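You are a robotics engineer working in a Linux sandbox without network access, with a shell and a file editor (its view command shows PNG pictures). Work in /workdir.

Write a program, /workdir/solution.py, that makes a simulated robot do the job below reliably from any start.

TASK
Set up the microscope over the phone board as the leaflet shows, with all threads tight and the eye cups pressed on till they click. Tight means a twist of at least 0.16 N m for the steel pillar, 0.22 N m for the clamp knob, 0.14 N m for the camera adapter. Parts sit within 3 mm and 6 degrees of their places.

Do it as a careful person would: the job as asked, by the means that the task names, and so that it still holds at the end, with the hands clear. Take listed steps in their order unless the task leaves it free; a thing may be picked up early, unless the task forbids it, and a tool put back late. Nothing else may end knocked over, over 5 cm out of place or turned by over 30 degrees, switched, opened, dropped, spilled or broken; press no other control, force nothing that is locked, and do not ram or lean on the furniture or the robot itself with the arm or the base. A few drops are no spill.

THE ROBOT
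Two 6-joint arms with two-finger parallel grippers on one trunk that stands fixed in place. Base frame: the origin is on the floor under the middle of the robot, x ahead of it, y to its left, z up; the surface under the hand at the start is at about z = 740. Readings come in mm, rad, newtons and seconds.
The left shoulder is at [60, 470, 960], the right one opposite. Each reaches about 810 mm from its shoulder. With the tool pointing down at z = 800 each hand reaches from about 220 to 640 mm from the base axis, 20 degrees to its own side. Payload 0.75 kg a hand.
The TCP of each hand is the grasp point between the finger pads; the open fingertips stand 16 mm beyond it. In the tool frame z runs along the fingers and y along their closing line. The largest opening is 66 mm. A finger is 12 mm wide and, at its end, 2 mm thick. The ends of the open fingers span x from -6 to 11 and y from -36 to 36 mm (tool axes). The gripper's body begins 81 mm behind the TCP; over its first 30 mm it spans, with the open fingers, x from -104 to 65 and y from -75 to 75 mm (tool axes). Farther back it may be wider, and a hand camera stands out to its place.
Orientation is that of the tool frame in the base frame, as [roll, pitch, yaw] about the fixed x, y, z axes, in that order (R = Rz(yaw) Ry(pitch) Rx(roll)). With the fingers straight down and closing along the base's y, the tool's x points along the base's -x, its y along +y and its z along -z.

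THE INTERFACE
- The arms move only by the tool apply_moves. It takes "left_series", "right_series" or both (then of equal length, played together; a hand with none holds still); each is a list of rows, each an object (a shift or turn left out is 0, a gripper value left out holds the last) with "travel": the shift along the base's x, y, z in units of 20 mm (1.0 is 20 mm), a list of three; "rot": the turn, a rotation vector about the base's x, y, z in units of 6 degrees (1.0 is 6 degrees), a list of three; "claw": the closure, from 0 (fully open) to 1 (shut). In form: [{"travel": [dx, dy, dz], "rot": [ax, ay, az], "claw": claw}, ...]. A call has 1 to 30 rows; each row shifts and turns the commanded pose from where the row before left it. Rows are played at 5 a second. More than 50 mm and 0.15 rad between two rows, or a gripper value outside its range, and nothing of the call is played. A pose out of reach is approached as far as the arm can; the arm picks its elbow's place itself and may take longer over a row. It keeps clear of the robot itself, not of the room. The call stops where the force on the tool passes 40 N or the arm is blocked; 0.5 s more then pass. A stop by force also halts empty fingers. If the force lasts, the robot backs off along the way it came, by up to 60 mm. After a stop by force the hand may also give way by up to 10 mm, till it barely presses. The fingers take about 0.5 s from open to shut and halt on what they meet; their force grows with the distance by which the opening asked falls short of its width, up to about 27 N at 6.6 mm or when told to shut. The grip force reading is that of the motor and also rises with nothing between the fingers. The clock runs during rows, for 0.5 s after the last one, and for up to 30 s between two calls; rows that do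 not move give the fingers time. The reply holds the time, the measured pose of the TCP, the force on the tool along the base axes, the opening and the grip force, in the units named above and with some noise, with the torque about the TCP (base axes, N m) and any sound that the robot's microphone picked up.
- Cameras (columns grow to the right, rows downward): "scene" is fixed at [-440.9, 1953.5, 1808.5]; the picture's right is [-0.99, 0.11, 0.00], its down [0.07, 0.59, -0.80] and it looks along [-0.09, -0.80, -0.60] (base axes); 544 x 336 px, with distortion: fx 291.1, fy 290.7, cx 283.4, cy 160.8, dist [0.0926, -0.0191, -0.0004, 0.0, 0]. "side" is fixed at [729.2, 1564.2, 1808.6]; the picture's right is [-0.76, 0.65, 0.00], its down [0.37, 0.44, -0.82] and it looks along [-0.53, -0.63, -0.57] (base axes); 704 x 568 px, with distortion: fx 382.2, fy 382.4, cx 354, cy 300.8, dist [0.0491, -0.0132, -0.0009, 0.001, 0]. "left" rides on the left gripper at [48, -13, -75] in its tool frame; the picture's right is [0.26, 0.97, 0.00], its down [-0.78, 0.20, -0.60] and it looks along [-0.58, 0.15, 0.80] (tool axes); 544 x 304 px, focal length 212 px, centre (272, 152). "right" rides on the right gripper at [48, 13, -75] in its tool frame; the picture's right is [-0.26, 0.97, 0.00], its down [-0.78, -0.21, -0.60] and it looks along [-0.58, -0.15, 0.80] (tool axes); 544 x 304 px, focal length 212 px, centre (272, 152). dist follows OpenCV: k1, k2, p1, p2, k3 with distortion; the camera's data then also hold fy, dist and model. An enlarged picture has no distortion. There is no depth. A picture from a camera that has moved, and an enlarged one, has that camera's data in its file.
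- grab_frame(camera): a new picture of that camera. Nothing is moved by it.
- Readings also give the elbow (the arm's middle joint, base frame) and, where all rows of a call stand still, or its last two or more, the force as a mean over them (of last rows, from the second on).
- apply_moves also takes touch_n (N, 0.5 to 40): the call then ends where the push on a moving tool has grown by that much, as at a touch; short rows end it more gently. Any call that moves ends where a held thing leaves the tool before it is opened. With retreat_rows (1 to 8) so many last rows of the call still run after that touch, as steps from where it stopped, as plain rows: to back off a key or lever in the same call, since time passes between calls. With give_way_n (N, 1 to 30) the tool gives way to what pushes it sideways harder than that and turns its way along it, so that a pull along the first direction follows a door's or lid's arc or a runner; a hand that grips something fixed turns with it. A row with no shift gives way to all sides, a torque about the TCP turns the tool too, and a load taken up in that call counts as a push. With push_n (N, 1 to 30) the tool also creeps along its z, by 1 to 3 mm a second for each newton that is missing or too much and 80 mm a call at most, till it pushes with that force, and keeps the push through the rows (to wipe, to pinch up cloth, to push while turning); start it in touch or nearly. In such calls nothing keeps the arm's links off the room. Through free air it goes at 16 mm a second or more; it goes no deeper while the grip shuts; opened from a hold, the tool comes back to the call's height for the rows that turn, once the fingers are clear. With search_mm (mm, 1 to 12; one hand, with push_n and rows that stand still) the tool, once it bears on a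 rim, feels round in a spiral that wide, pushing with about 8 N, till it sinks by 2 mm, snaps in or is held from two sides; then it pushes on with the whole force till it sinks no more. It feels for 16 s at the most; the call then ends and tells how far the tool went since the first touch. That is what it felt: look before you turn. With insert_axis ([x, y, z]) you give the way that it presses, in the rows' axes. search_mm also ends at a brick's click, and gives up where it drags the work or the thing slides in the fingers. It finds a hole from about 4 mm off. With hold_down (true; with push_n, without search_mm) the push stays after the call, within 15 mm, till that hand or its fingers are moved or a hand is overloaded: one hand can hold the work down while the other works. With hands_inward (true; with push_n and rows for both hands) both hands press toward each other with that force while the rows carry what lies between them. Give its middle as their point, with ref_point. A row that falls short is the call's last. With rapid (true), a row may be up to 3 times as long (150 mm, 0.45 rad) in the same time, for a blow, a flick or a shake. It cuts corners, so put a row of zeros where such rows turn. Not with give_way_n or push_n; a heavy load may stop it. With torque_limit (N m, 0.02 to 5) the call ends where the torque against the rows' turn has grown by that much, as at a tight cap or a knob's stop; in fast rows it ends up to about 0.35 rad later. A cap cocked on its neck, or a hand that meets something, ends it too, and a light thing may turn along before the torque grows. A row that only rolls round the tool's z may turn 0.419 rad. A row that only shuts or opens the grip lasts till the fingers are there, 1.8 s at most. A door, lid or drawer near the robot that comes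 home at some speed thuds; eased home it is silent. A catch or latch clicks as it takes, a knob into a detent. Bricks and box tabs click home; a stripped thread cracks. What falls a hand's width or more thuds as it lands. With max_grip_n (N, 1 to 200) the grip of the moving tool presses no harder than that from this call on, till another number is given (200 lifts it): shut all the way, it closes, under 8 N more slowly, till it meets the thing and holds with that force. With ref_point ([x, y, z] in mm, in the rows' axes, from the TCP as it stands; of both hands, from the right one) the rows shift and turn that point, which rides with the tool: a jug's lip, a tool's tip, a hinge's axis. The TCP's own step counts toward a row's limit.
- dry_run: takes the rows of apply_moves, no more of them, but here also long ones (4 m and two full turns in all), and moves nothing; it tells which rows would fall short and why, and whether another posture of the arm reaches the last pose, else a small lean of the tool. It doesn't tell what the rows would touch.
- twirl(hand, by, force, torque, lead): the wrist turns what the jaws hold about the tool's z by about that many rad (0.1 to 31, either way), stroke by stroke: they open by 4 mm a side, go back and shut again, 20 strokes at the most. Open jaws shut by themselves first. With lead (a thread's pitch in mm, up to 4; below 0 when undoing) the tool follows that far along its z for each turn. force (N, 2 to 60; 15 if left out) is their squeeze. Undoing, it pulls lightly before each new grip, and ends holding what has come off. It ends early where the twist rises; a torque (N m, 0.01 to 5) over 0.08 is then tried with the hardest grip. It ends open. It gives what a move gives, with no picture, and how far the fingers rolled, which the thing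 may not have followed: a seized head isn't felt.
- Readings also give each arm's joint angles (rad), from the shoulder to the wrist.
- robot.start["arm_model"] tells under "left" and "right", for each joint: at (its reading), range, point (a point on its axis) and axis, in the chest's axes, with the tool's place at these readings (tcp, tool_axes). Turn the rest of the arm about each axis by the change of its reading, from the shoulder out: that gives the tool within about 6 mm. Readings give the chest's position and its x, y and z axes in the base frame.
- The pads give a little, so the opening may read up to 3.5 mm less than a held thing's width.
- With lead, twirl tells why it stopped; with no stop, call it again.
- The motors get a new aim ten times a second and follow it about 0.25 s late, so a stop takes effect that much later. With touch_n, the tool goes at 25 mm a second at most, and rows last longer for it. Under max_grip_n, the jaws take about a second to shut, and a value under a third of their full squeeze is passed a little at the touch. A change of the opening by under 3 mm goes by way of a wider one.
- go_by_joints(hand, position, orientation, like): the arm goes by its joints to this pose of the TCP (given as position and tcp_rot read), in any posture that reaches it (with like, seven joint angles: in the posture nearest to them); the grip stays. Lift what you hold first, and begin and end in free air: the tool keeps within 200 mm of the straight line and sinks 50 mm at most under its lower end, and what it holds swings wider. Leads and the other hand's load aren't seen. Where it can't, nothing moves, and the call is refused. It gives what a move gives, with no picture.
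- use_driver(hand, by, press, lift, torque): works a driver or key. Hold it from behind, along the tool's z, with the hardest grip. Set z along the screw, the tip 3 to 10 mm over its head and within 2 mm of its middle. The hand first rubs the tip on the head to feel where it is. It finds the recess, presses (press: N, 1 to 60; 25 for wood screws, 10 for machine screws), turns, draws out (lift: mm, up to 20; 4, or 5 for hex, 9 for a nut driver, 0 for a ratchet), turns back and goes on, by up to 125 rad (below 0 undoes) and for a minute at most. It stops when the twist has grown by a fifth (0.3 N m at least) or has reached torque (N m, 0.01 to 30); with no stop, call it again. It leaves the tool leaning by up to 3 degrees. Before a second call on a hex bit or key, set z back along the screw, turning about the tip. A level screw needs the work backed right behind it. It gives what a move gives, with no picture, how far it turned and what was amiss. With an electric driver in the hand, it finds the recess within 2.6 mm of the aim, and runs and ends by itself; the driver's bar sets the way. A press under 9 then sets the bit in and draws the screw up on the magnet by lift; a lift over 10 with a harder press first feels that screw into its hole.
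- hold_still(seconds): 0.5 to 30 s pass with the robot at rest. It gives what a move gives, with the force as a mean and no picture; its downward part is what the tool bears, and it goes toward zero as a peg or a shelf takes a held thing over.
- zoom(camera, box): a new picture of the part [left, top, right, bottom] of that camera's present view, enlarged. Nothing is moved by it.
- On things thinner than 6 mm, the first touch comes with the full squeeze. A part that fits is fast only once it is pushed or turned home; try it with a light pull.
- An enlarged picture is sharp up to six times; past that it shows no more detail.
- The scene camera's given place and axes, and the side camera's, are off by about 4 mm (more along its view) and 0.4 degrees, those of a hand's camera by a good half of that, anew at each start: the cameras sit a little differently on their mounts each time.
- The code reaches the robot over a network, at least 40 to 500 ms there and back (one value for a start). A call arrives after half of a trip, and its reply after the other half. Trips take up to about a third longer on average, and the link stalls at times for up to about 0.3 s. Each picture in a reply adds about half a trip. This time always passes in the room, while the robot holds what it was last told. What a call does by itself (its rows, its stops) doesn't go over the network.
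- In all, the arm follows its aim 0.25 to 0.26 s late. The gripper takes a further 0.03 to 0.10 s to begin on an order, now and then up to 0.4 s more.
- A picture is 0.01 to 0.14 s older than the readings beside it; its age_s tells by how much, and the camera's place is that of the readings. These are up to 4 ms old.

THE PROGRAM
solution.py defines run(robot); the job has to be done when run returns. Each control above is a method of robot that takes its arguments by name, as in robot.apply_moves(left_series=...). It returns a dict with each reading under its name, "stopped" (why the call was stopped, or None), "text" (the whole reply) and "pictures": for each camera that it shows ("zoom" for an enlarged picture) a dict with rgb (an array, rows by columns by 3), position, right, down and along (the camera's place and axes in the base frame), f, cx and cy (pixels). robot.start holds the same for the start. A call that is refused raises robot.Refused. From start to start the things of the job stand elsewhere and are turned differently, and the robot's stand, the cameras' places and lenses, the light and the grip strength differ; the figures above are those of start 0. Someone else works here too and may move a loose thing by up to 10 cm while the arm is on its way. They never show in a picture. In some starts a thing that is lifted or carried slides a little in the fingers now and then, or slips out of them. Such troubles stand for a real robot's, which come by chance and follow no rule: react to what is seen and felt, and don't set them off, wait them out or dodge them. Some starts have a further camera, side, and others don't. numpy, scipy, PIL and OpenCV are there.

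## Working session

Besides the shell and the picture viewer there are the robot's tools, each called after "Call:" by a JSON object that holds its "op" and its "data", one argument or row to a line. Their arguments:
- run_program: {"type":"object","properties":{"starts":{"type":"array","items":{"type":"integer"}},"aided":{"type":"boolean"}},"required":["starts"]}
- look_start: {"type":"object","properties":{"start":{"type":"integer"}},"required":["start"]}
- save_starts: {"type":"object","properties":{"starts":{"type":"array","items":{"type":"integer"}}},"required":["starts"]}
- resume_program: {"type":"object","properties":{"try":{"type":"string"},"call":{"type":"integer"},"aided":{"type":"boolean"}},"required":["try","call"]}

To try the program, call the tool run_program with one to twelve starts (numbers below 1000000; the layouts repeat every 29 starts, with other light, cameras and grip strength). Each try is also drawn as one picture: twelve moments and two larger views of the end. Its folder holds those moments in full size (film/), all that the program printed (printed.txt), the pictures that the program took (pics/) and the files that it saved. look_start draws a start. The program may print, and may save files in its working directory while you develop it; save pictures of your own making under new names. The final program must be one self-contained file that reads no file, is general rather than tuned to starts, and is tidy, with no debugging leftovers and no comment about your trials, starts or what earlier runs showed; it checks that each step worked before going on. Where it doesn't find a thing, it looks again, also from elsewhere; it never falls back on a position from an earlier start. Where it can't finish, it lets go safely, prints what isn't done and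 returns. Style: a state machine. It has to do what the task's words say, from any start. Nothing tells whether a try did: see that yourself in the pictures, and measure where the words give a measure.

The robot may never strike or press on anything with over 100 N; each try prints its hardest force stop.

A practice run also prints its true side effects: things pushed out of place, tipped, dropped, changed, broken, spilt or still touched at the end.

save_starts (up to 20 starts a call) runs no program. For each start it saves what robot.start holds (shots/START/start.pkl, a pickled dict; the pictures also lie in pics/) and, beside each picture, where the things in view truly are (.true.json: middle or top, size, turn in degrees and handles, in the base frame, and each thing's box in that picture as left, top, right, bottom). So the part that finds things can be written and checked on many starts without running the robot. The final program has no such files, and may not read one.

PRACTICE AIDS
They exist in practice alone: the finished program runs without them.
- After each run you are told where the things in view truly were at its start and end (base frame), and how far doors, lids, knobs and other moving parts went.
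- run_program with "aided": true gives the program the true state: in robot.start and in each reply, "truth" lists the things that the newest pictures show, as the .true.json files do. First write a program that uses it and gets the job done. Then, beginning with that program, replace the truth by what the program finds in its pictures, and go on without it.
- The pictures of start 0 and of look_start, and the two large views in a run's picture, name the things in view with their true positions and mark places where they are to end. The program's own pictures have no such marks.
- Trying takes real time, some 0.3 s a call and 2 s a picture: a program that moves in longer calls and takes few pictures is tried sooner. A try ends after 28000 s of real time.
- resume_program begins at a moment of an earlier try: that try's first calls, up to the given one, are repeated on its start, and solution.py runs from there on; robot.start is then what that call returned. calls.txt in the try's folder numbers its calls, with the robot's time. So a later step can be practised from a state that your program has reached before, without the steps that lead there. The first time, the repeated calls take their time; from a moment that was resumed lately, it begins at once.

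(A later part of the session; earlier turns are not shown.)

View /tmp/m.png

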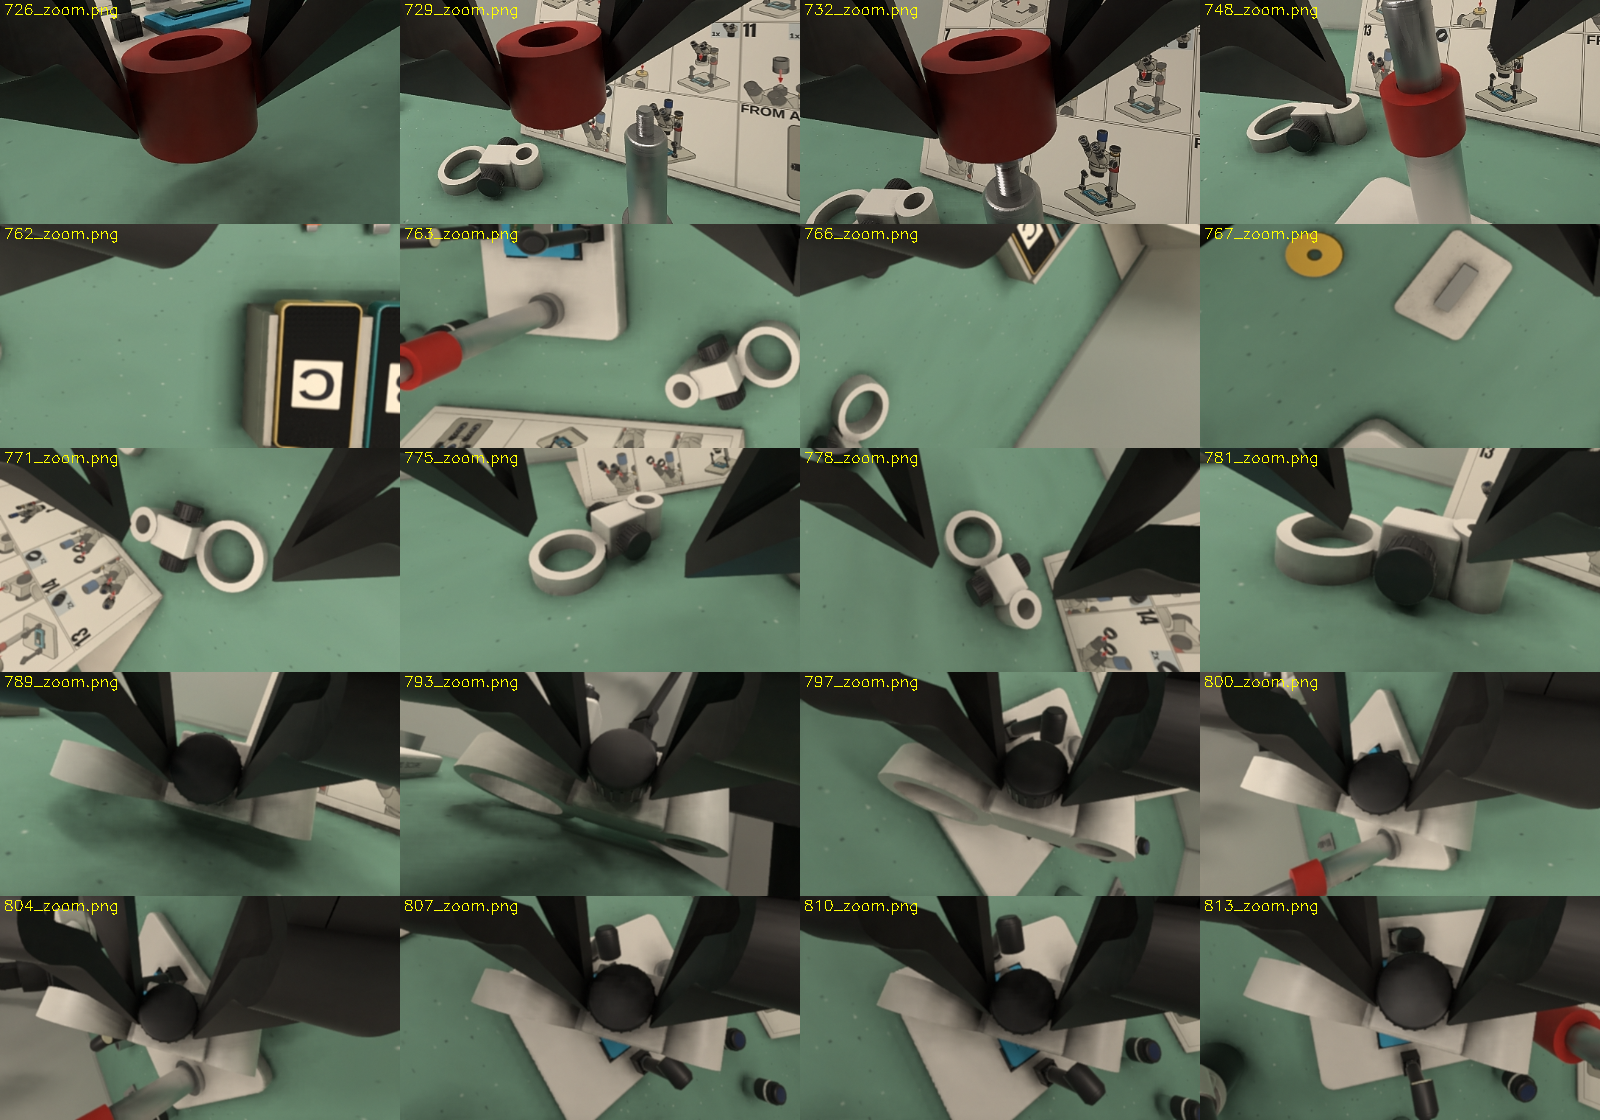

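```bash
cd /workdir; wc -l src/*; cat src/70_plan*
```

```text
   124 src/10_geometry.py
   255 src/20_shape.py
   163 src/25_parts.py
   405 src/30_vision.py
   287 src/40_arm.py
   155 src/50_scene.py
    82 src/55_calibration.py
   330 src/60_survey.py
   330 src/70_plan.py
   580 src/80_skills.py
   469 src/90_job.py
  3180 total


# --------------------------------------------------------------------------
# Planning: how to hold each part, and by which stops it gets to its place
# --------------------------------------------------------------------------

class Hold:
    """A way to hold a part: the tool's pose in the part's frame, and the width between the pads."""

    def __init__(self, point, bite, width, azimuth, tilt, dislike=0.0):
        slant = (tilt + 90) % 180 - 90
        pad = (3.6 + 3 * np.sign(slant) * (bite < 3), 0, TIP - bite)
        self.T = shift(*point) @ turn_z(azimuth * DEG) @ turn_y((180 - tilt) * DEG) @ shift(*-np.array(pad))
        self.point, self.pad, self.width, self.tilt = np.array(point, float), shift(*pad), width, tilt
        self.opening = min(OPEN, width + 18, 1.6 * width)
        self.cost, self.firm = (slant / 25 if bite < 3 else tilt / 70) ** 2 + 0.6 * (tilt < 0) + dislike, dislike < 2


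def holds(name, *ways):
    """Those of the given ways at which the hand fits round the part."""
    every = [Hold(point, bite, width, azimuth, tilt, *more) for point, bite, width, azimuths, tilts, *more in ways
             for azimuth in azimuths for tilt in tilts]

    def fits(hold):
        finger = np.vstack([FINGER_BALLS + (0, width / 2 + 0.6, 0, 0) for width in (hold.width, hold.opening)])
        balls = np.vstack([finger, finger * (1, -1, 1, 1), PALM_BALLS, (48, 0, -80, 28)])
        return (SHAPES[name].distance(apply(hold.T, balls[:, :3])) > balls[:, 3]).all()
    return [hold for hold in every if fits(hold)]


TILTS, STEEP = (-40, -25, -12, 0, 12, 22, 32, 42), (-35, -20, 0, 15, 25, 35, 45, 55)
FALLEN, INVERTED, TURNING = (-135, -90, -60, -45, 48, 65, 90, 135, 180), (-158, 158, 180), (-138, -132, 132, 138)
EITHER_SIDE = (-25, 0, 25, 155, 180, -155)
HOLDS = {name: holds(name, *ways) for name, ways in {
    "stage mat": [((0, 0, 3), 1.5, 56, [90], TILTS), ((0, 0, 5), 1.5, 56, [90], INVERTED, 2.0)]
    + [((0, y, 5), 1.5, 56, [90], TURNING, 2.0) for y in (30, -30)]
    + [((0, y, 4), 1.5, 56, [90], EITHER_SIDE, 4.0) for y in (28, -28)],
    "phone board": [((0, 0, 1.4), 1.2, 26, [90, 270], TILTS), ((0, 0, 2.2), 1.2, 26, [90, 270], INVERTED, 2.0)]
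    + [((0, y, 2.2), 1.2, 26, [90, 270], TURNING, 2.0) for y in (19, -19)]
    + [((0, y, 1.6), 1.2, 26, [90, 270], EITHER_SIDE, 4.0) for y in (21, -21)]
    + [((0, 0, 1.6), 1.2, 58, [0, 180], EITHER_SIDE, 4.0)],
    "spot lamp": [((0, 0, 38), 4, 13.8, (68, 78, 90, 102, 112, 248, 258, 270, 282, 292),
                   (-90, -70, -42, 35, 50, 70, 90)),
                  ((0, 0, 28), 3.2, 13.8, (68, 80, 90, 100, 112, 248, 260, 270, 280, 292), (-58, -50, 50, 60)),
                  ((0, 0, 38), 4, 13.8, [*range(-50, 51, 10), *range(130, 231, 10)], (-55, -42, 50, 70)),
                  ((0, 0, 38), 4, 13.8, (75, 90, 105, 255, 270, 285), (-130, -110, 110, 130), 2.0),
                  ((0, 0, 23), 3.5, 13.8, (75, 90, 105, 255, 270, 285), (-130, -110, -90, 90, 110, 130), 2.0),
                  ((0, 0, 38), 4, 13.8, range(-160, 181, 20), (-110, -90, 90, 110), 4.0),
                  ((0, 0, 53), 4, 13.8, range(-150, 181, 30), (-110, -90, 90, 110), 4.0)],
    "steel pillar": [((0, 0, 85), 10, 28, [0], (33, 39, 45, 52)), ((0, 0, 140), 6, 19.9, [0], (0, 30, 55, 63, 70), 2.0),
                     ((0, 0, 146), 6, 19.9, [0], (77, 85), 2.0),
                     ((0, 0, 68), 6, 28, [0], (-135, -120, -90, -60, -45, 60, 75, 90, 120, 135), 2.0)],
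    "red collar": [((0, 0, 12), 7, 36, [0], STEEP), ((0, 0, 12), 5, 36, [0], FALLEN, 2.0)],
    "focus arm": [((-14, 0, 30), 5, 32, [0, 180], TILTS + (50, 56)),
                  ((0, 0, 24), 9, 36, [-30, -15, 15, 30, 150, 165, 195, 210], TILTS, 1.9),
                  ((-14, 0, 19), 4, 32, [0, 180], FALLEN, 2.0),
                  ((0, 0, 16), 5, 36, [0, 180], (-135, -125, 125, 135), 2.0)]
    + [((-37, y, 22), 7, 30, [90, 270], (-25, 22, 42, 90), 6.0) for y in (27.5, -27.5)],
    "brass washer": [((0, 0, 2.2), 1.3, 32, [0], TILTS)],
    "clamp knob": [((0, 0, 15.5), 5, 39.6, [0], STEEP), ((0, 0, 16), 4, 39.6, [0], FALLEN, 2.0)],
    "microscope head": [((14, 0, 80), 10, 55.2, [0, 180], TILTS),
                        ((PORT_X, 0, 103.5), 4, 25.8, range(0, 360, 30), TILTS),
                        ((0, 0, 34), 6, 49.6, range(0, 360, 45), (-90, 65, 90, 130), 2.0),
                        ((14, 0, 74), 8, 55.2, [0, 180], FALLEN, 2.0)],
    "camera adapter": [((0, 0, 19), 8, 30, [0], STEEP), ((0, 0, 19), 5, 30, [0], FALLEN, 2.0)],
    "blue camera": [((0, 0, 34), 8, 38, [0], STEEP), ((0, 0, 34), 5, 38, [0], FALLEN, 2.0)],
    "eyepiece": [((0, 0, 33), 7, 30, [0], STEEP), ((0, 0, 33), 5, 30, [0], FALLEN, 2.0)],
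    "eye cup": [((0, 0, 12), 3.5, 36, [0], TILTS), ((0, 0, 11), 3.5, 36, [0], FALLEN, 2.0)],
}.items()}
GUIDES = holds("microscope head", ((14, 0, 80), 10, 55.2, [0, 180], TILTS),
               ((PORT_X, 0, 125), 8, 30, range(0, 360, 15), (60, 68, 76, 84), 2.0))
SPIN = 15 * DEG
BACK = 45.0


def tipped(name):
    """Poses on one edge from which an overturned part, once let go, sinks onto its foot; each with its cost."""
    low, high = SHAPES[name].low, SHAPES[name].high
    if name == "focus arm":
        ways = [(turn_y(a * DEG), shift(high[0] if a > 0 else low[0], 0, 0), a) for a in (-58, -40, 25, 45)]
    else:
        ways = [(turn_x(a * DEG), shift(0, low[1] if a > 0 else high[1], 0), a) for a in (-72, -62, 62, 72)]
    return [(edge @ turn @ inv(edge), abs(a) / 20) for turn, edge, a in ways]


def symmetries(name):
    turns = np.arange(24) * SPIN if name in ROUND else [0, np.pi] if name == "stage mat" else [0]
    return np.array([turn_z(a) for a in turns])


class Place:
    """Where a part may rest: on the table, or on a host from which it comes free `rise` mm higher,
    but for a thin `tip`. A thread takes it at the height `catch`. From a place where it cannot
    stand, the part sinks to the place `then`."""

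    def __init__(self, seat, host=None, rise=0.0, tip=0.0, catch=0.0, pitch=0.0, twist=0.0, click=False):
        self.seat, self.host, self.rise, self.over = seat, host, rise, rise + tip + 16
        self.catch, self.pitch, self.twist, self.click = catch, pitch, twist, click
        self.then, self.cost = self, 2.0 * bool(host)

    @property
    def T(self):
        return self.host.T @ self.seat if self.host else self.seat

    @property
    def shallow(self):
        return self.rise < 4

    def lifted(self, height):
        """The change of pose that draws a part off this place."""
        return pose(p=height * (self.T[:3, 2] if self.host else UP))


class Leg:
    """One carry. `pick` and `put` are the turns about its own axis at which the part is met. Its `goal`
    starts where the place was `sighted`; `gap` is the room that the hand has there, and `entry` is the
    tool's pose over it. A leg on which the part is only pushed has the tool's poses as its `stroke`."""

    def __init__(self, thing, arm, hold, source, pick, target, put):
        self.thing, self.arm, self.hold = thing, arm, hold
        self.source, self.pick, self.target, self.put = source, pick, target, put
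        self.goal = self.sighted = target.T @ put
        self.gap, self.tries, self.fast = 0.0, 0, not (target.twist or target.click)
        self.entry = self.stroke = None

    def tool(self, height):
        """The tool's pose that has the held part so far over its goal."""
        return self.goal @ shift(0, 0, height) @ inv(self.arm.held.T)

    def foot(self):
        """Where the held part is, seen from its goal."""
        return (inv(self.goal) @ self.arm.tool() @ self.arm.held.T)[:3, 3]

    def comply(self):
        """Moves the goal most of the way to where the place has pushed and tilted the part."""
        level = shift(0, 0, self.foot()[2])
        miss = offset(self.goal @ level, self.arm.tool() @ self.arm.held.T)
        self.goal = self.goal @ level @ nudge(miss * (0.6, 0.6, 0, 0.3, 0.3, 0)) @ inv(level)


def swings(scene, arm, thing, hold, seat, catch):
    """From each of 72 turns round a thread's axis: how far the hand can swing clockwise, and how far back."""
    turns, free = np.array([turn_z(k * SPIN / 3) for k in range(72)]), np.ones(72, bool)
    for height in (0, catch):
        q = arm.solve(seat @ shift(0, 0, height) @ turns @ hold.T)
        free &= (leeway(q) > 0.12) & (abs(q - np.roll(q, 1, 0)).max(1) < 0.45)
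        free &= scene.gaps(*arm.balls(q, hold.opening), scene.obstacles(thing)).min(0) > 2
    return [np.cumprod([np.roll(free, way * k) for k in range(1, 37)], axis=0).sum(0) * SPIN / 3 for way in (1, -1)]


class Planner:
    STOP = 5.0

    def __init__(self, rig, scene):
        self.arms, self.scene, self.failures, self.daring = rig.arms, scene, [], 0

    def awkwardness(self, arm, tools, opening, obstacles, weight=0.0):
        """A cost for each row of tool poses; infinite where one is out of reach or in the way of something.
        The more `daring`, the narrower are the margins."""
        q = arm.solve(tools)
        free = leeway(q).min(1)
        good = (free > 0.06 - 0.015 * self.daring) & (abs(np.diff(q, axis=1)).max((1, 2)) < 1.3)
        cost = np.where(good, 4 * np.exp(-np.maximum(free, -0.1) / 0.13), np.inf)
        cost += 170 * np.maximum(strain(q[:, 1], weight) - HARD, 0)
        if good.any():
            gaps = self.scene.gaps(*arm.balls(q[good].reshape(-1, 6), opening), obstacles)
            gaps = gaps.reshape(len(gaps), good.sum(), -1).min(2)
            tightness = 3 * np.exp(-np.maximum(gaps, 0) / 6) - 4 * np.minimum(gaps, 0)
            cost[good] += np.where(gaps > -2 - 0.6 * self.daring, tightness, np.inf).sum(0)
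        for failed, T in self.failures:
            cost += 6 * (failed is arm) * (abs(tools[:, 0] - T) * (1, 1, 1, 0.015) < 0.3).all((1, 2))
        return cost

    def costs(self, thing, place, obstacles=None, options=None):
        """The cost of meeting the part at a place, for each arm, hold and symmetry."""
        obstacles = obstacles or self.scene.obstacles(thing)
        options, turns = options or HOLDS[thing.name], symmetries(thing.name)
        tools = place.T @ turns @ np.array([hold.T for hold in options])[:, None]
        tools = np.stack([tools @ shift(0, 0, -BACK), tools, place.lifted(place.over + 9) @ tools], 2)
        costs = np.zeros((len(self.arms),) + tools.shape[:2])
        for opening in {hold.opening for hold in options}:
            same = np.array([hold.opening == opening for hold in options])
            for k, arm in enumerate(self.arms):
                cost = self.awkwardness(arm, tools[same].reshape(-1, 3, 4, 4), opening, obstacles, thing.weight)
                costs[k, same] = cost.reshape(-1, len(turns))
        return costs

    def ends(self, thing, target):
        """Like costs, but for building the part in: that takes a firm hold, and room to swing for a thread."""
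        costs = self.costs(thing, target) + np.array([0, 2.0])[:, None, None]
        costs[:, [not hold.firm for hold in HOLDS[thing.name]]] = np.inf
        for k, h in zip(*np.nonzero(np.isfinite(costs.min(2)) & bool(target.twist))):
            swing = swings(self.scene, self.arms[k], thing, HOLDS[thing.name][h], target.T, target.catch)[0][::3]
            costs[k, h] += np.where(swing < 40 * DEG, np.inf, 12 / np.clip(swing, 0.1, 3) - 4)
        return costs

    def aside(self, leg, bare):
        """A leg that takes the held part to the handiest free spot on the table, or else back."""
        actual, k = copy.copy(leg.hold), self.arms.index(leg.arm)
        actual.T = inv(leg.arm.held.T)
        places = [place for place in self.stops(leg.thing, bare, [leg.arm], leg.thing.name in ROUND) if not place.host]
        for hold in (actual, leg.hold):
            costs = np.array([self.costs(leg.thing, place, options=[hold])[k, 0] + place.cost for place in places])
            if np.isfinite(costs).any():
                stop, turn = np.unravel_index(costs.argmin(), costs.shape)
                return Leg(leg.thing, leg.arm, leg.hold, leg.source, leg.pick, places[stop],
                           symmetries(leg.thing.name)[turn])
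        if leg.source.host:
            raise Trouble(f"there is nowhere to put the {leg.thing.name} down")
        return Leg(leg.thing, leg.arm, leg.hold, leg.source, leg.pick, leg.source, leg.pick)

    def guide(self, head, target):
        """The handiest way to grip the mounted head and move it to its place."""
        def cost(way):
            arm, hold = way
            tools = np.array([[head.T @ hold.T @ shift(0, 0, -back) for back in (BACK, BACK / 2, 0)]])
            return self.awkwardness(arm, tools, hold.opening, self.scene.obstacles(head))[0] + hold.cost
        arm, hold = min(itertools.product(self.arms, GUIDES), key=cost)
        if not np.isfinite(cost((arm, hold))):
            raise Trouble("the head cannot be gripped")
        note("guide", arm.name, hold.width, hold.tilt, GUIDES.index(hold), cost((arm, hold)))  # DEV
        return Leg(head, arm, hold, Place(head.seat, head.host, 44), EYE, target, EYE)

    def shove(self, thing):
        """A leg on which the shut fingers push a part that cannot be gripped to a freer, nearer place."""
        scene, obstacles, options = self.scene, self.scene.obstacles(thing), []
        points = apply(thing.T, thing.shape.patches[::5, :3])
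        for arm, angle in itertools.product(self.arms, range(0, 360, 20)):
            way = turn_z(angle * DEG)[:3, 0]
            room = scene.gaps(points + np.arange(0, 31, 5)[:, None, None] * way + 4 * UP, 0.0, obstacles)
            strokes = self.strokes(arm, thing, way)
            if len(strokes) and room.min() > min(room[:, 0].min(), 0) - 0.5:
                costs = self.awkwardness(arm, strokes, 0, obstacles)
                room = scene.gaps(points[:, None] + 30 * way + 15 * UP, 0.0, obstacles).min(0)
                remote = abs(norm(thing.middle + 30 * way - arm.shoulder) - 520)
                cost = costs.min() + 30 * np.exp(-room / 10).mean() + remote / 15
                options.append((cost, arm, strokes[costs.argmin()]))
                note("shove", arm.name, angle, costs.min(), options[-1][0])  # DEV
        cost, arm, stroke = min(options, key=lambda option: option[0], default=(np.inf, None, None))
        if not np.isfinite(cost):
            raise Trouble(f"the {thing.name} can neither be gripped nor pushed")
        leg = Leg(thing, arm, HOLDS[thing.name][0], Place(thing.T), EYE, Place(thing.T), EYE)
        leg.stroke = stroke
        return leg

    def strokes(self, arm, thing, way, count=150):
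        """Rows of tool poses that come down clear behind a part and push it along a way."""
        points, normals = apply(thing.T, thing.shape.patches[:, :3]), thing.shape.patches[:, 3:6] @ thing.T[:3, :3].T
        central = abs(np.cross(points - thing.middle, way)[:, 2]) < thing.shape.size / 3
        starts, draw = np.tile(EYE, (count, 1, 1)), self.scene.random
        angles = draw.uniform((-np.pi, np.pi - 0.7, -np.pi), np.pi, (count, 3))
        starts[:, :3, :3] = Rotation.from_euler("ZYZ", angles).as_matrix()
        behind = points[np.argsort(normals @ way - central)[:len(points) // 15]]
        starts[:, :3, 3] = draw.choice(behind, count) - 14 * way
        starts = starts @ shift(-3.6, 0, 1.5 - TIP)
        tools = np.stack([starts @ shift(0, 0, -BACK)] + [pose(p=d * way) @ starts for d in range(0, 45, 11)], 1)
        gaps = [self.scene.gaps(*arm.balls(arm.solve(tools[:, k]), 0), [thing])[-1] for k in (0, 1)]
        return tools[np.min(gaps, axis=0) > 2]

    def stops(self, thing, bare, arms, wide=False):
        """Places where the part may be put down on its way, in reach of the given arms; a `wide` choice
        has more of them, and tighter ones."""
        count, least = (24, 10) if wide else (12 if thing.name in ROUND else 7, 16)
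        rest = LYING[int(thing.T[2, 1] < 0)] if thing.name == "spot lamp" else EYE
        turns = [0] if thing.name in ROUND else range(0, 180 if thing.name == "stage mat" else 360, 30)
        rests = resting(thing.name, [rest], turns)
        if thing.name in ROUND and thing.T[2, 2] < 0.5:
            rests = np.vstack([rests] + [resting(thing.name, [T], range(0, 360, 45) if lying(T) else [0])
                                         for T in toppled(thing.name)])
        elif thing.T[2, :3] @ rest[2, :3] < 0.8:
            lies = [max(toppled(thing.name), key=lambda T: T[2, :3] @ thing.T[2, :3])]
            lies += toppled(thing.name)[:1] * bool(thing.name == "microscope head" and thing.T[2, 2] < -0.5)
            rests = np.vstack([rests, resting(thing.name, lies, range(0, 360, 45))])
        reach = np.max([np.linalg.norm(bare - arm.shoulder, axis=1) for arm in arms], axis=0)
        bare, reach = bare[reach < 730], reach[reach < 730]
        patches, others = thing.shape.patches[::5, :3], self.scene.obstacles(thing)
        room = np.array([self.scene.gaps(bare[:, None] + apply(T, patches), 0.0, others)[1:].min(0, initial=Scene.FAR)
                         for T in rests])
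        merit = np.minimum(room.max(0), 40) - 0.15 * abs(reach - 520) - 0.5 * np.maximum(280 - bare[:, 0], 0)
        merit[room.max(0) < least] = -np.inf
        places = []
        for _ in range(count):
            if merit.max(initial=-np.inf) > -np.inf:
                k = merit.argmax()
                merit[np.linalg.norm(bare - bare[k], axis=1) < 45] = -np.inf
                places += [Place(pose(p=bare[k]) @ T) for T in rests[room[:, k] >= least]]
        if thing.name in ("stage mat", "phone board", "focus arm") and thing.T[2, 2] < 0.5:
            upright = [place for place in places if place.T[2, 2] > 0.99][:72]
            for flat, (change, cost) in itertools.product(upright, tipped(thing.name)):
                places.append(Place(flat.T @ change))
                places[-1].then, places[-1].cost = flat, cost
        if thing.name == "spot lamp":
            base = self.scene.base
            for y in (SOCKET_Y, -SOCKET_Y):
                seat = shift(STAGE_X, y, SOCKET_FLOOR)
                if not any(t.host is base and t is not thing and norm(t.seat[:3, 3] - seat[:3, 3]) < 5
                           for t in self.scene.things):
                    places += [Place(seat @ turn_z(a * np.pi / 2), base, 15.3) for a in range(4)]
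        return places

    def plan(self, thing, source, target, bare, direct=None, wide=False):
        """The cost and the first leg of the cheapest way from the source to the target.
        `direct` says whether the part must, or must not, get there in one carry."""
        own = np.array([hold.cost for hold in HOLDS[thing.name]]) + np.array([[0.0], [0.3]])
        at_source, at_target = self.costs(thing, source), self.ends(thing, target)
        picks, puts = at_source.min(2) + own, at_target.min(2) + own
        places, costs = [target], [at_target]
        roundabout = (picks + puts - own).min() > puts.min() + self.STOP + 2
        if np.isfinite(picks.min()) and not direct and (roundabout or direct is False):
            arms = [self.arms[ends.min(1).argmin()] for ends in (picks, puts)]
            places += self.stops(thing, bare, arms, wide) + (self.stops(thing, bare, arms[1:]) if wide else [])
            costs += [self.costs(thing, place) + place.cost for place in places[1:]]
        least = np.array([cost.min(2) for cost in costs]).reshape(len(places), -1)
        hops = np.array([(least[places.index(place.then)] + least + own.ravel()).min(1) + self.STOP
                         for place in places])
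        onward = np.r_[0, np.full(len(places) - 1, np.inf)]
        for _ in range(3):
            onward = np.minimum(onward, (hops + onward).min(1))
        totals = picks.ravel() + least + onward[:, None]
        if direct is False:
            totals[0] = np.inf
        if totals.min() > 30 and not (direct or wide):
            return self.plan(thing, source, target, bare, direct, True)
        stop, way = np.unravel_index(totals.argmin(), totals.shape)
        k, h = np.unravel_index(way, own.shape)
        turns = symmetries(thing.name)
        leg = Leg(thing, self.arms[k], HOLDS[thing.name][h], source, turns[at_source[k, h].argmin()],
                  places[stop], turns[costs[stop][k, h].argmin()])
        leg.info = ("plan", thing.name, self.arms[k].name, "tilt", HOLDS[thing.name][h].tilt, "hold", h, "total", totals.min(), "pick", at_source[k, h].min(), "put", costs[stop][k, h].min(), "stop", stop, places[stop].T[:3, 3])  # DEV
        return totals.min(), leg
```

```bash
cd /workdir; cat src/90_job*
```

```text
# --------------------------------------------------------------------------
# The job
# --------------------------------------------------------------------------

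class Step:
    """One part of the leaflet: `on` is the number of the step that brings its host, or None for the base."""

    def __init__(self, name, on, seat, rise, **fit):
        self.name, self.on, self.seat, self.rise, self.fit = name, on, seat, rise, fit
        self.thing, self.done, self.fast = None, False, False


def leaflet():
    return [
        Step("stage mat", None, shift(STAGE_X, 0, PLATE), 3),
        Step("phone board", 0, shift(0, 0, 8), 1.2),
        Step("spot lamp", None, shift(STAGE_X, SOCKET_Y, SOCKET_FLOOR) @ turn_z(-90 * DEG), 15.3),
        Step("spot lamp", None, shift(STAGE_X, -SOCKET_Y, SOCKET_FLOOR) @ turn_z(90 * DEG), 15.3),
        Step("steel pillar", None, shift(STUD_X, 0, PLATE), 14.2, catch=6.3, pitch=1.5, twist=0.16),
        Step("red collar", 4, shift(0, 0, 95.3), 64, tip=13.7),
        Step("focus arm", 4, shift(0, 0, 120.3), 39, tip=13.7),
        Step("brass washer", 4, shift(0, 0, 160.3), 12.7),
        Step("clamp knob", 4, shift(0, 0, 165.3), 8.5, catch=6.9, pitch=1.25, twist=0.22),
        Step("microscope head", 6, shift(RING_X, 0, -26), 44),
        Step("camera adapter", 9, shift(PORT_X, 0, 110), 8.2, catch=4.2, pitch=1.5, twist=0.14),
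        Step("blue camera", 10, shift(0, 0, 14), 20),
        Step("eyepiece", 9, TUBES[0] @ shift(0, 0, -23), 23),
        Step("eyepiece", 9, TUBES[1] @ shift(0, 0, -23), 23),
        Step("eye cup", 12, shift(0, 0, 44), 6, click=True),
        Step("eye cup", 13, shift(0, 0, 44), 6, click=True),
    ]


BOARD, HEAD, ADAPTER = 1, 9, 10
WORKPLACE = table_grid(35, (215, -660), (740, 450)).reshape(-1, 3)


class Job:
    """A state machine: each state is a method that returns the name of the next one."""

    PATIENCE = 7

    def __init__(self, robot):
        self.rig, self.scene, self.steps = Rig(robot), Scene(), leaflet()
        self.planner, self.hands = Planner(self.rig, self.scene), Hands(self.scene)
        self.state, self.calibration, self.bare, self.step, self.leg = "find_base", None, None, None, None
        self.edges, self.cleared, self.shaken = None, False, False
        self.alignments, self.mishaps, self.clicks = 0, 0, 0

    def run(self):
        while self.state:
            self.advance()

    def advance(self):
        try:
            self.state = getattr(self, self.state)()
        except Trouble as trouble:
            print(f"In the state '{self.state}': {trouble}.")
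            note("TROUBLE", self.state, trouble)  # DEV
            self.mishaps += 1
            if self.mishaps > self.PATIENCE:
                self.state = {"give_up": "finish", "finish": None}.get(self.state, "give_up")
            elif self.leg and self.state != "finish":
                self.state = "recover"

    def find_base(self):
        rig, scene, arm = self.rig, self.scene, self.rig.right
        scene.blocks = [block((185, -900, 700), (900, 900, 915)), block((680, -900, 700), (1000, 900, 1030)),
                        block((-200, -900, 700), (1000, -610, 1600))]
        for each in rig.arms:
            each.sync()
        for spot in ((480, -110), (440, -250), (440, 20), (560, -110)):
            scene.go(arm, self.nearest_view(arm, scene.viewpoints(arm, np.r_[spot, TABLE], 310, 370, OPEN)), OPEN)
            picture = arm.snap()
            start = picture.T
            search = Search([picture], [], np.array([185.0, -700.0]))
            for _, T, _ in search.candidates("base", RESTS["base"], nearer_than(700), 4):
                self.scene.base, picture.T = Thing("base", T), start
                self.calibration = Calibration(rig, self.scene.base)
                if self.calibration.learn(arm, picture):
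                    return "calibrate"
        raise Trouble("the base was not found")

    @staticmethod
    def nearest_view(arm, postures):
        if not len(postures):
            raise Trouble(f"the {arm.name} arm has nowhere to look from")
        return min(postures, key=lambda q: norm((q - arm.goal) * LEVERS) + 1500 * arm.camera(q)[2, 2])

    def calibrate(self):
        scene, calibration = self.scene, self.calibration
        for arm in self.rig.arms:
            for _ in range(14):
                postures = scene.viewpoints(arm, self.scene.base.middle, 240, 380, OPEN, 55 * DEG)
                scene.go(arm, calibration.most_telling(arm, postures), OPEN)
                calibration.learn(arm, arm.snap(self.scene.base.corners(10 if calibration.count(arm) > 2 else 45)))
                if calibration.count(arm, fingers=True) < 2:
                    calibration.learn_fingers(arm, arm.snap(box=[136, 40, 408, 192]))
                if calibration.count(arm) >= 7:
                    break
            else:
                raise Trouble(f"the {arm.name} arm could not be calibrated")
            note(arm.name, arm.errors[:6] / DEG, arm.errors[6:12], arm.errors[12:] / DEG, self.scene.base.T[:2, 3], heading(self.scene.base.T) / DEG)  # DEV
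        scene.things = [scene.base]
        return "survey"

    def scan(self, cells, screens=()):
        """Pictures that between them show these cells of the table, past the things that may screen them."""
        pictures, left = [], np.ones(len(cells), bool)
        for arm in sorted(self.rig.arms, key=lambda each: each.parked):
            other = [each for each in self.rig.arms if each is not arm][0]
            own = np.linalg.norm(cells - arm.shoulder, axis=1) < np.linalg.norm(cells - other.shoulder, axis=1) + 60
            lens = self.rig.blank(EYE, finger_bodies(inv(arm.mount()), 0), 152)
            for _ in range(8):
                wanted = cells[left & own]
                if not len(wanted):
                    break
                targets = wanted[self.scene.random.choice(len(wanted), 4)]
                postures = np.vstack([self.scene.viewpoints(arm, target, 280, 400, 0, 45 * DEG, 22 * DEG)[:40]
                                      for target in targets])
                shown = [self.shown(lens, arm.camera(q), cells, screens) for q in postures]
                gains = [(s & left).sum() - norm((q - arm.goal) * LEVERS) / 150 for s, q in zip(shown, postures)]
                if not shown or not (shown[np.argmax(gains)] & left & own).any():
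                    break
                self.scene.go(arm, postures[np.argmax(gains)], 0)
                pictures += [arm.snap(box=[u, 0, u + 272, 152]) for u in (0, 272)]
                left &= ~shown[np.argmax(gains)]
                note("scan", arm.name, left.sum(), (left & own).sum())  # DEV
                if (left & own).sum() < 0.02 * len(cells):
                    break
        return pictures

    @staticmethod
    def shown(lens, camera, cells, screens):
        good = np.ones(len(cells), bool)
        for points in (cells, cells + 40 * UP):
            local = apply(inv(camera), points)
            pixels = lens.project(local)
            good &= (local[:, 2] > 50) & lens.inside(pixels, 8)
            good &= lens.sample(lens.clear * 1.0, pixels[:, None] / 2)[:, 0, 0] > 0.9
        good &= (np.linalg.norm(local, axis=1) < 520) & (unit(camera[:3, 3] - cells)[:, 2] > 0.6)
        for thing in screens if good.any() else ():
            back = inv(thing.T)
            good &= ~thing.shape.hides(apply(back, camera[:3, 3]), apply(back, cells + 8 * UP))
        return good

    def survey(self):
        scene = self.scene
        missing = Counter([step.name for step in self.steps] + ["leaflet", "lamp holder"])
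        missing -= Counter(thing.name for thing in scene.things)
        pictures = self.scan(WORKPLACE)
        save_survey(pictures)  # DEV
        search = Search(pictures, scene.things, self.edges)
        found = search.find(list(missing.elements()), max(0.52 - 0.03 * self.mishaps, 0.43))
        scene.things, self.edges = scene.things + found, search.low
        missing -= Counter(thing.name for thing in found)
        if set(missing) & set(HOLDS) or ("leaflet" in missing and not self.mishaps):
            raise Trouble("not yet found: " + ", ".join(missing))
        scene.blocks = search.blocks() + scene.blocks[1:2] * ("leaflet" in missing)
        self.bare = search.cells[cv2.erode(search.bare.astype(np.uint8), np.ones((13, 13))) > 0][::3]
        self.bare, self.mishaps = self.bare[(self.bare[:, :2] > self.edges + 35).all(1)], 0
        note("blocks", [np.r_[b.shape.low[:2], b.shape.high[:2]].astype(int).tolist() for b in self.scene.blocks])  # DEV
        return "clear"

    def loose(self):
        """The parts that still lie on the table."""
        return [thing for thing in self.scene.things if thing.name in HOLDS and not thing.host]

    def in_the_way(self, thing, built):
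        """The part that has to be moved now so that this one can be taken when its turn comes."""
        def cost(obstacles):
            return self.planner.costs(thing, Place(thing.T), obstacles).min()
        names, around = [step.name for step in self.steps], self.scene.obstacles(thing)
        turn, others = names.index(thing.name), [other for other in self.loose() if other is not thing]
        gone = [other for other in others if names.index(other.name) <= turn]
        later = cost([body for body in around if body not in gone] + built[:turn])
        others.sort(key=lambda other: norm(other.middle - thing.middle))
        for k, mover in enumerate([thing] + others[:4] if later > 7 else []):
            if cost([body for body in around if body not in others[:k]]) + 6 < later:
                return mover

    def layout(self):
        """Each step's part where the leaflet has it."""
        built = []
        for step in self.steps:
            built.append(Thing(step.name, (self.scene.base if step.on is None else built[step.on]).T @ step.seat))
        return built

    def clear(self):
        """Moves parts aside that the growing stand or a neighbour would put out of reach."""
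        built = self.layout()
        for thing in self.loose():
            mover = self.in_the_way(thing, built)
            if mover:
                self.step = next(step for step in self.steps if step.name == mover.name and not step.done)
                target = Place(self.step.seat, built[self.step.on] if self.step.on is not None else self.scene.base,
                               self.step.rise)
                away = np.min([np.linalg.norm(self.bare - T[:3, 3], axis=1) for T in (thing.T, built[4].T)], axis=0)
                cost, self.leg = self.planner.plan(mover, Place(mover.T), target, self.bare[away > 190], False)
                if np.isfinite(cost):
                    note(*self.leg.info, "aside for", thing.name)  # DEV
                    return "take"
        self.cleared = True
        return "plan"

    def place_of(self, step):
        host = self.scene.base if step.on is None else self.steps[step.on].thing
        return Place(step.seat, host, step.rise, **step.fit)

    def plan(self):
        """Chooses the next carry."""
        steps, self.leg = [step for step in self.steps if not step.done], None
        limit = 1.5 if self.steps[ADAPTER].done and not self.steps[ADAPTER + 1].done else 8.0 if steps else 2.1
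        if self.steps[ADAPTER].done and self.alignments < 5 and self.astray() > limit + 0.2 * self.alignments:
            return "align"
        if self.shaken and self.step.done:
            return "review"
        if not steps:
            return "finish"
        if not self.cleared:
            return "clear"
        steps = [step for step in steps if step.name == steps[0].name]
        free = [t for t in self.scene.named(steps[0].name) if not any(t is step.thing for step in self.steps)]
        pairs = [(step, step.thing) for step in steps if step.thing] or list(itertools.product(steps, free))
        ways = [self.way(*pair) for pair in pairs]
        costs = [cost + self.sequel(*pair, pairs) for (cost, _), pair in zip(ways, pairs)]
        self.step, thing = pairs[np.argmin(costs)]
        if not np.isfinite(min(costs)):
            self.planner.daring += 1
            if self.planner.daring < 3:
                return "plan"
            if not thing.host and np.isfinite(self.planner.ends(thing, self.place_of(self.step)).min()):
                self.leg = self.planner.shove(thing)
                return "shove"
            raise Trouble(f"no way was found to bring the {self.step.name} to its place")
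        self.leg = ways[np.argmin(costs)][1]
        self.step.thing = self.leg.thing
        note(*self.leg.info)  # DEV
        return "seize" if self.engaged(self.step, self.leg.thing) else "take"

    def way(self, step, thing):
        source = Place(thing.seat, thing.host, step.rise, **step.fit) if thing.host else Place(thing.T)
        return self.planner.plan(thing, source, self.place_of(step), self.bare, self.engaged(step, thing) or None)

    def sequel(self, step, thing, pairs):
        """The cost of bringing a part's twin to the other place, once this one is built in."""
        for other_step, twin in pairs:
            if other_step is not step and twin is not thing:
                last = thing.T
                self.scene.mount(thing, self.place_of(step).host, step.seat)
                cost = self.way(other_step, twin)[0]
                thing.T, thing.host, thing.seat = last, None, None
                return min(cost, 100)
        return 0

    def engaged(self, step, thing):
        """Whether the part has been turned into its thread."""
        if not (thing.host and thing.turned):
            return False
        return thing.turned < 4 * np.pi or offset(step.seat, thing.seat)[2] < self.place_of(step).catch - 1.5

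    def shove(self):
        self.hands.shove(self.leg)
        self.planner.daring = 0
        raise Lost(f"the {self.leg.thing.name} could not be gripped and was pushed aside")

    def take(self):
        self.hands.take(self.leg)
        return "hover"

    def seize(self):
        leg = self.leg
        leg.pick = leg.put
        leg.goal = self.hands.seize(leg) @ inv(leg.thing.seat) @ leg.target.seat @ leg.put
        leg.arm.held.weight = 0.0
        return "screw"

    def hover(self):
        self.hands.hover(self.leg)
        return "put"

    def put(self):
        leg, self.clicks = self.leg, self.rig.clicks
        if not leg.target.host:
            self.hands.lower(leg)
            return "release"
        self.hands.insert(leg)
        self.scene.mount(leg.thing, leg.target.host, leg.target.seat)
        return "screw" if leg.target.twist else "press" if leg.target.click else "release"

    def screw(self):
        Screwing(self.hands, self.leg).run()
        self.leg.fast = True
        return "release"

    def press(self):
        self.leg.fast = self.hands.press(self.leg, self.clicks)
        return "release"

    def release(self):
        leg = self.leg
        self.hands.let_go(leg)
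        if leg.target.then is not leg.target:
            return "seek"
        if not leg.target.host:
            self.hands.eyes.on_table(leg.arm, leg.thing)
            return "plan"
        self.scene.mount(leg.thing, leg.target.host, leg.target.seat)
        return "check"

    def check(self):
        leg, eyes = self.leg, self.hands.eyes
        picture = leg.arm.snap(leg.thing.corners(25))
        if leg.target.twist or leg.target.click:
            eyes.find_stand(leg.arm)
        if not self.judge(eyes.seat(leg.arm, picture, leg.thing, spread(1.5, 3, 2, 3))):
            raise Trouble(f"the {leg.thing.name} does not seem to sit right")
        return "plan"

    def judge(self, seat):
        """Tells whether the part sits in the leg's place. A step is done once its part sits and is fast."""
        leg, step = self.leg, self.step
        miss = offset(leg.target.seat, seat)
        note("CHECK", leg.thing.name, miss * D6, truth(leg.thing.name)[-1:])  # DEV
        sits = (leg.thing.host is leg.target.host and norm(miss[:2]) < 2.8 and -3 < miss[2] < 1.9
                and norm(miss[3:5]) < 4 * DEG and (abs(miss[5]) < 4.5 * DEG or leg.thing.name in SWIVELS))
        if not sits:
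            self.scene.mount(leg.thing, leg.thing.host, seat)
        elif leg.target.seat is step.seat and (leg.fast or leg.target.click or self.mishaps > 3):
            step.done, step.fast = True, leg.fast
            self.mishaps = self.alignments = self.planner.daring = 0
        return sits

    def astray(self):
        """How far the head and its eye cups are from their places over the base, at worst."""
        points = [(0, 0, 0), (RING_X / 3, 0, 0)] + [apply(tube, (0, 0, 32)) for tube in TUBES]
        misses = apply(self.steps[HEAD].thing.T, points) - apply(self.layout()[HEAD].T, points)
        return np.linalg.norm(misses, axis=1).max()

    def align(self):
        head, self.alignments = self.steps[HEAD], self.alignments + 1
        place = Place(inv(self.scene.base.T) @ self.layout()[HEAD].T, self.scene.base)
        self.leg = self.planner.guide(head.thing, place)
        self.hands.align(self.leg)
        for step in (self.steps[head.on], head):
            self.scene.mount(step.thing, step.thing.host, step.seat)
        self.hands.eyes.find_stand(self.leg.arm)
        note("ALIGNED", self.astray(), np.array([heading(t.T) / DEG for t in (self.scene.base, self.steps[6].thing, head.thing)]), truth("focus arm"), truth("microscope head"))  # DEV
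        return "plan"

    def recover(self):
        """Gets the hand clear after a mishap. A part that is still held is tried again, and then put
        down to be taken anew; any other is looked for."""
        leg, hands = self.leg, self.hands
        hands.withdraw(leg)
        if hands.carries(leg):
            hands.eyes.find_stand(leg.arm)
            leg.tries += 1
            if not leg.target.host:
                self.bare = self.bare[np.linalg.norm(self.bare[:, :2] - leg.target.T[:2, 3], axis=1) > 60]
            if leg.tries > 1 or not leg.target.host:
                self.planner.failures.append((leg.arm, leg.goal @ leg.hold.T @ shift(0, 0, -BACK)))
                self.leg = self.planner.aside(leg, self.bare)
            return "hover"
        self.planner.failures.append((leg.arm, leg.source.T @ leg.pick @ leg.hold.T @ shift(0, 0, -BACK)))
        foot = (inv(leg.target.T) @ leg.thing.T)[:3, 3]
        arrived = leg.target.host and norm(foot[:2]) < 12 and foot[2] < leg.target.over + 8
        return "inspect" if leg.thing.host or arrived else "seek"

    def review(self):
        """Has the board inspected, since a falling part may have knocked it out of its place."""
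        step = self.step = self.steps[BOARD]
        place, step.done, self.shaken = self.place_of(step), False, False
        self.leg = Leg(step.thing, self.rig.right, HOLDS[step.name][0], place, EYE, place, EYE)
        return "inspect"

    def inspect(self):
        """Takes a second look at a part that should be on the stand."""
        leg, eyes, last = self.leg, self.hands.eyes, self.leg.thing.T
        eyes.find_stand(leg.arm)
        if leg.thing is self.steps[HEAD].thing and self.steps[HEAD].done:
            return "plan"
        if not leg.thing.host:
            self.scene.mount(leg.thing, leg.target.host, leg.target.seat)
        for play in (spread(1.5, 3, 2, 3), spread(4, 7, 6, 8)):
            with contextlib.suppress(Lost):
                picture = eyes.view(leg.arm, [leg.thing], 130, 230, 30)
                if self.judge(eyes.seat(leg.arm, picture, leg.thing, play)) or self.step.rise > 4:
                    return "plan"
        self.scene.mount(leg.thing, None, None)
        leg.thing.T = last
        return "seek"

    def seek(self):
        """Finds a part that was moved or has fallen. The board may have been moved with its rest."""
        scene, thing, target = self.scene, self.leg.thing, self.leg.target
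        blocks, things, top = scene.blocks, scene.things, thing.shape.high[2]
        rests = [t for t in scene.named("board rest") if norm(apply(t.T, 12 * UP) - thing.T[:3, 3]) < 4]
        unknown = block((-125, -125, 0), (125, 125, top if top > 85 else 45), shift(*thing.middle[:2], TABLE))
        scene.blocks = blocks + [unknown]
        scene.things = [t for t in things if t is not thing and t not in rests]
        try:
            found = self.hunt(thing)
        finally:
            scene.blocks, scene.things = blocks, things
        near = within(110, scene.base.middle)(np.array([thing.middle, found.middle])).any()
        thing.T, self.cleared, self.shaken = found.T, False, self.shaken or (near and self.steps[BOARD].done)
        if rests and abs(thing.T[2, 3] - TABLE - 12) < 3:
            rests[0].T = thing.T @ shift(0, 0, -12)
        if target.host and norm(thing.T[:3, 3] - target.T[:3, 3]) < 3:
            seat = inv(target.host.T) @ thing.T
            scene.mount(thing, target.host, target.seat)
            if not self.judge(seat):
                scene.mount(thing, None, None)
        return "plan"

    def hunt(self, thing):
        """Looks round the part's last place first and then all over the table, and closely wherever it may be."""
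        scene, pictures, visited = self.scene, [], []
        tall = [t for t in scene.things if t.corners()[:, 2].max() > TABLE + 60]
        cells = ground(WORKPLACE[(WORKPLACE[:, :2] > self.edges).all(1)], scene.things)
        cells = cells[scene.gaps(cells[:, None] + 12 * UP, 0.0, scene.things).min(0) > 6]
        if within(200, scene.base.middle)(thing.middle):
            self.hands.eyes.find_stand(self.leg.arm)
        for reach, least in ((140, 0.42), (260, 0.42), (1000, 0.25), (200, 0.0)):
            near = within(reach, thing.middle)(cells)
            pictures, cells = pictures + self.scan(cells[near], tall), cells[~near]
            save_survey(pictures)  # DEV
            where = within(reach + 30, thing.middle)
            suspects = Hunt(pictures, scene.things, self.edges).suspects(thing.name, where, 3, 4)
            note("SUSPECTS", [(t.middle, round(s, 2)) for t, s in suspects], truth(thing.name))  # DEV
            for suspect, share in suspects:
                if share > least and not any(within(20, middle)(suspect.middle) for middle in visited):
                    arm = min(self.rig.arms, key=lambda a: norm(a.shoulder - suspect.middle) + 150 * a.parked)
                    found = self.hands.eyes.identify(arm, suspect, self.edges, 0.62 - 0.02 * self.mishaps)
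                    if found:
                        return found
                    visited.append(suspect.middle)
        raise Trouble(f"the {thing.name} was not found again")

    def give_up(self):
        """Puts down what is held, if there is a place for it."""
        if self.leg:
            self.hands.withdraw(self.leg)
            if self.hands.carries(self.leg):
                leg = self.planner.aside(self.leg, self.bare)
                self.scene.go(leg.arm, leg.arm.solve(shift(0, 0, 25) @ leg.tool(0)))
                self.hands.lower(leg)
                self.hands.let_go(leg)
        return "finish"

    def finish(self):
        for arm in self.rig.arms:
            self.scene.park(arm)

    def report(self):
        left = [f"the {step.name} is not in its place" if not step.done else f"the {step.name} may not be fast"
                for step in self.steps if not (step.done and step.fast)]
        if self.steps[ADAPTER].done and self.astray() > 3:
            left.append(f"the head stands {self.astray():.1f} mm off its place")
        print("Not done: " + "; ".join(left) + "." if left else "The microscope is set up.")


def run(robot):
    job = Job(robot)
    job.run()
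    job.report()
```

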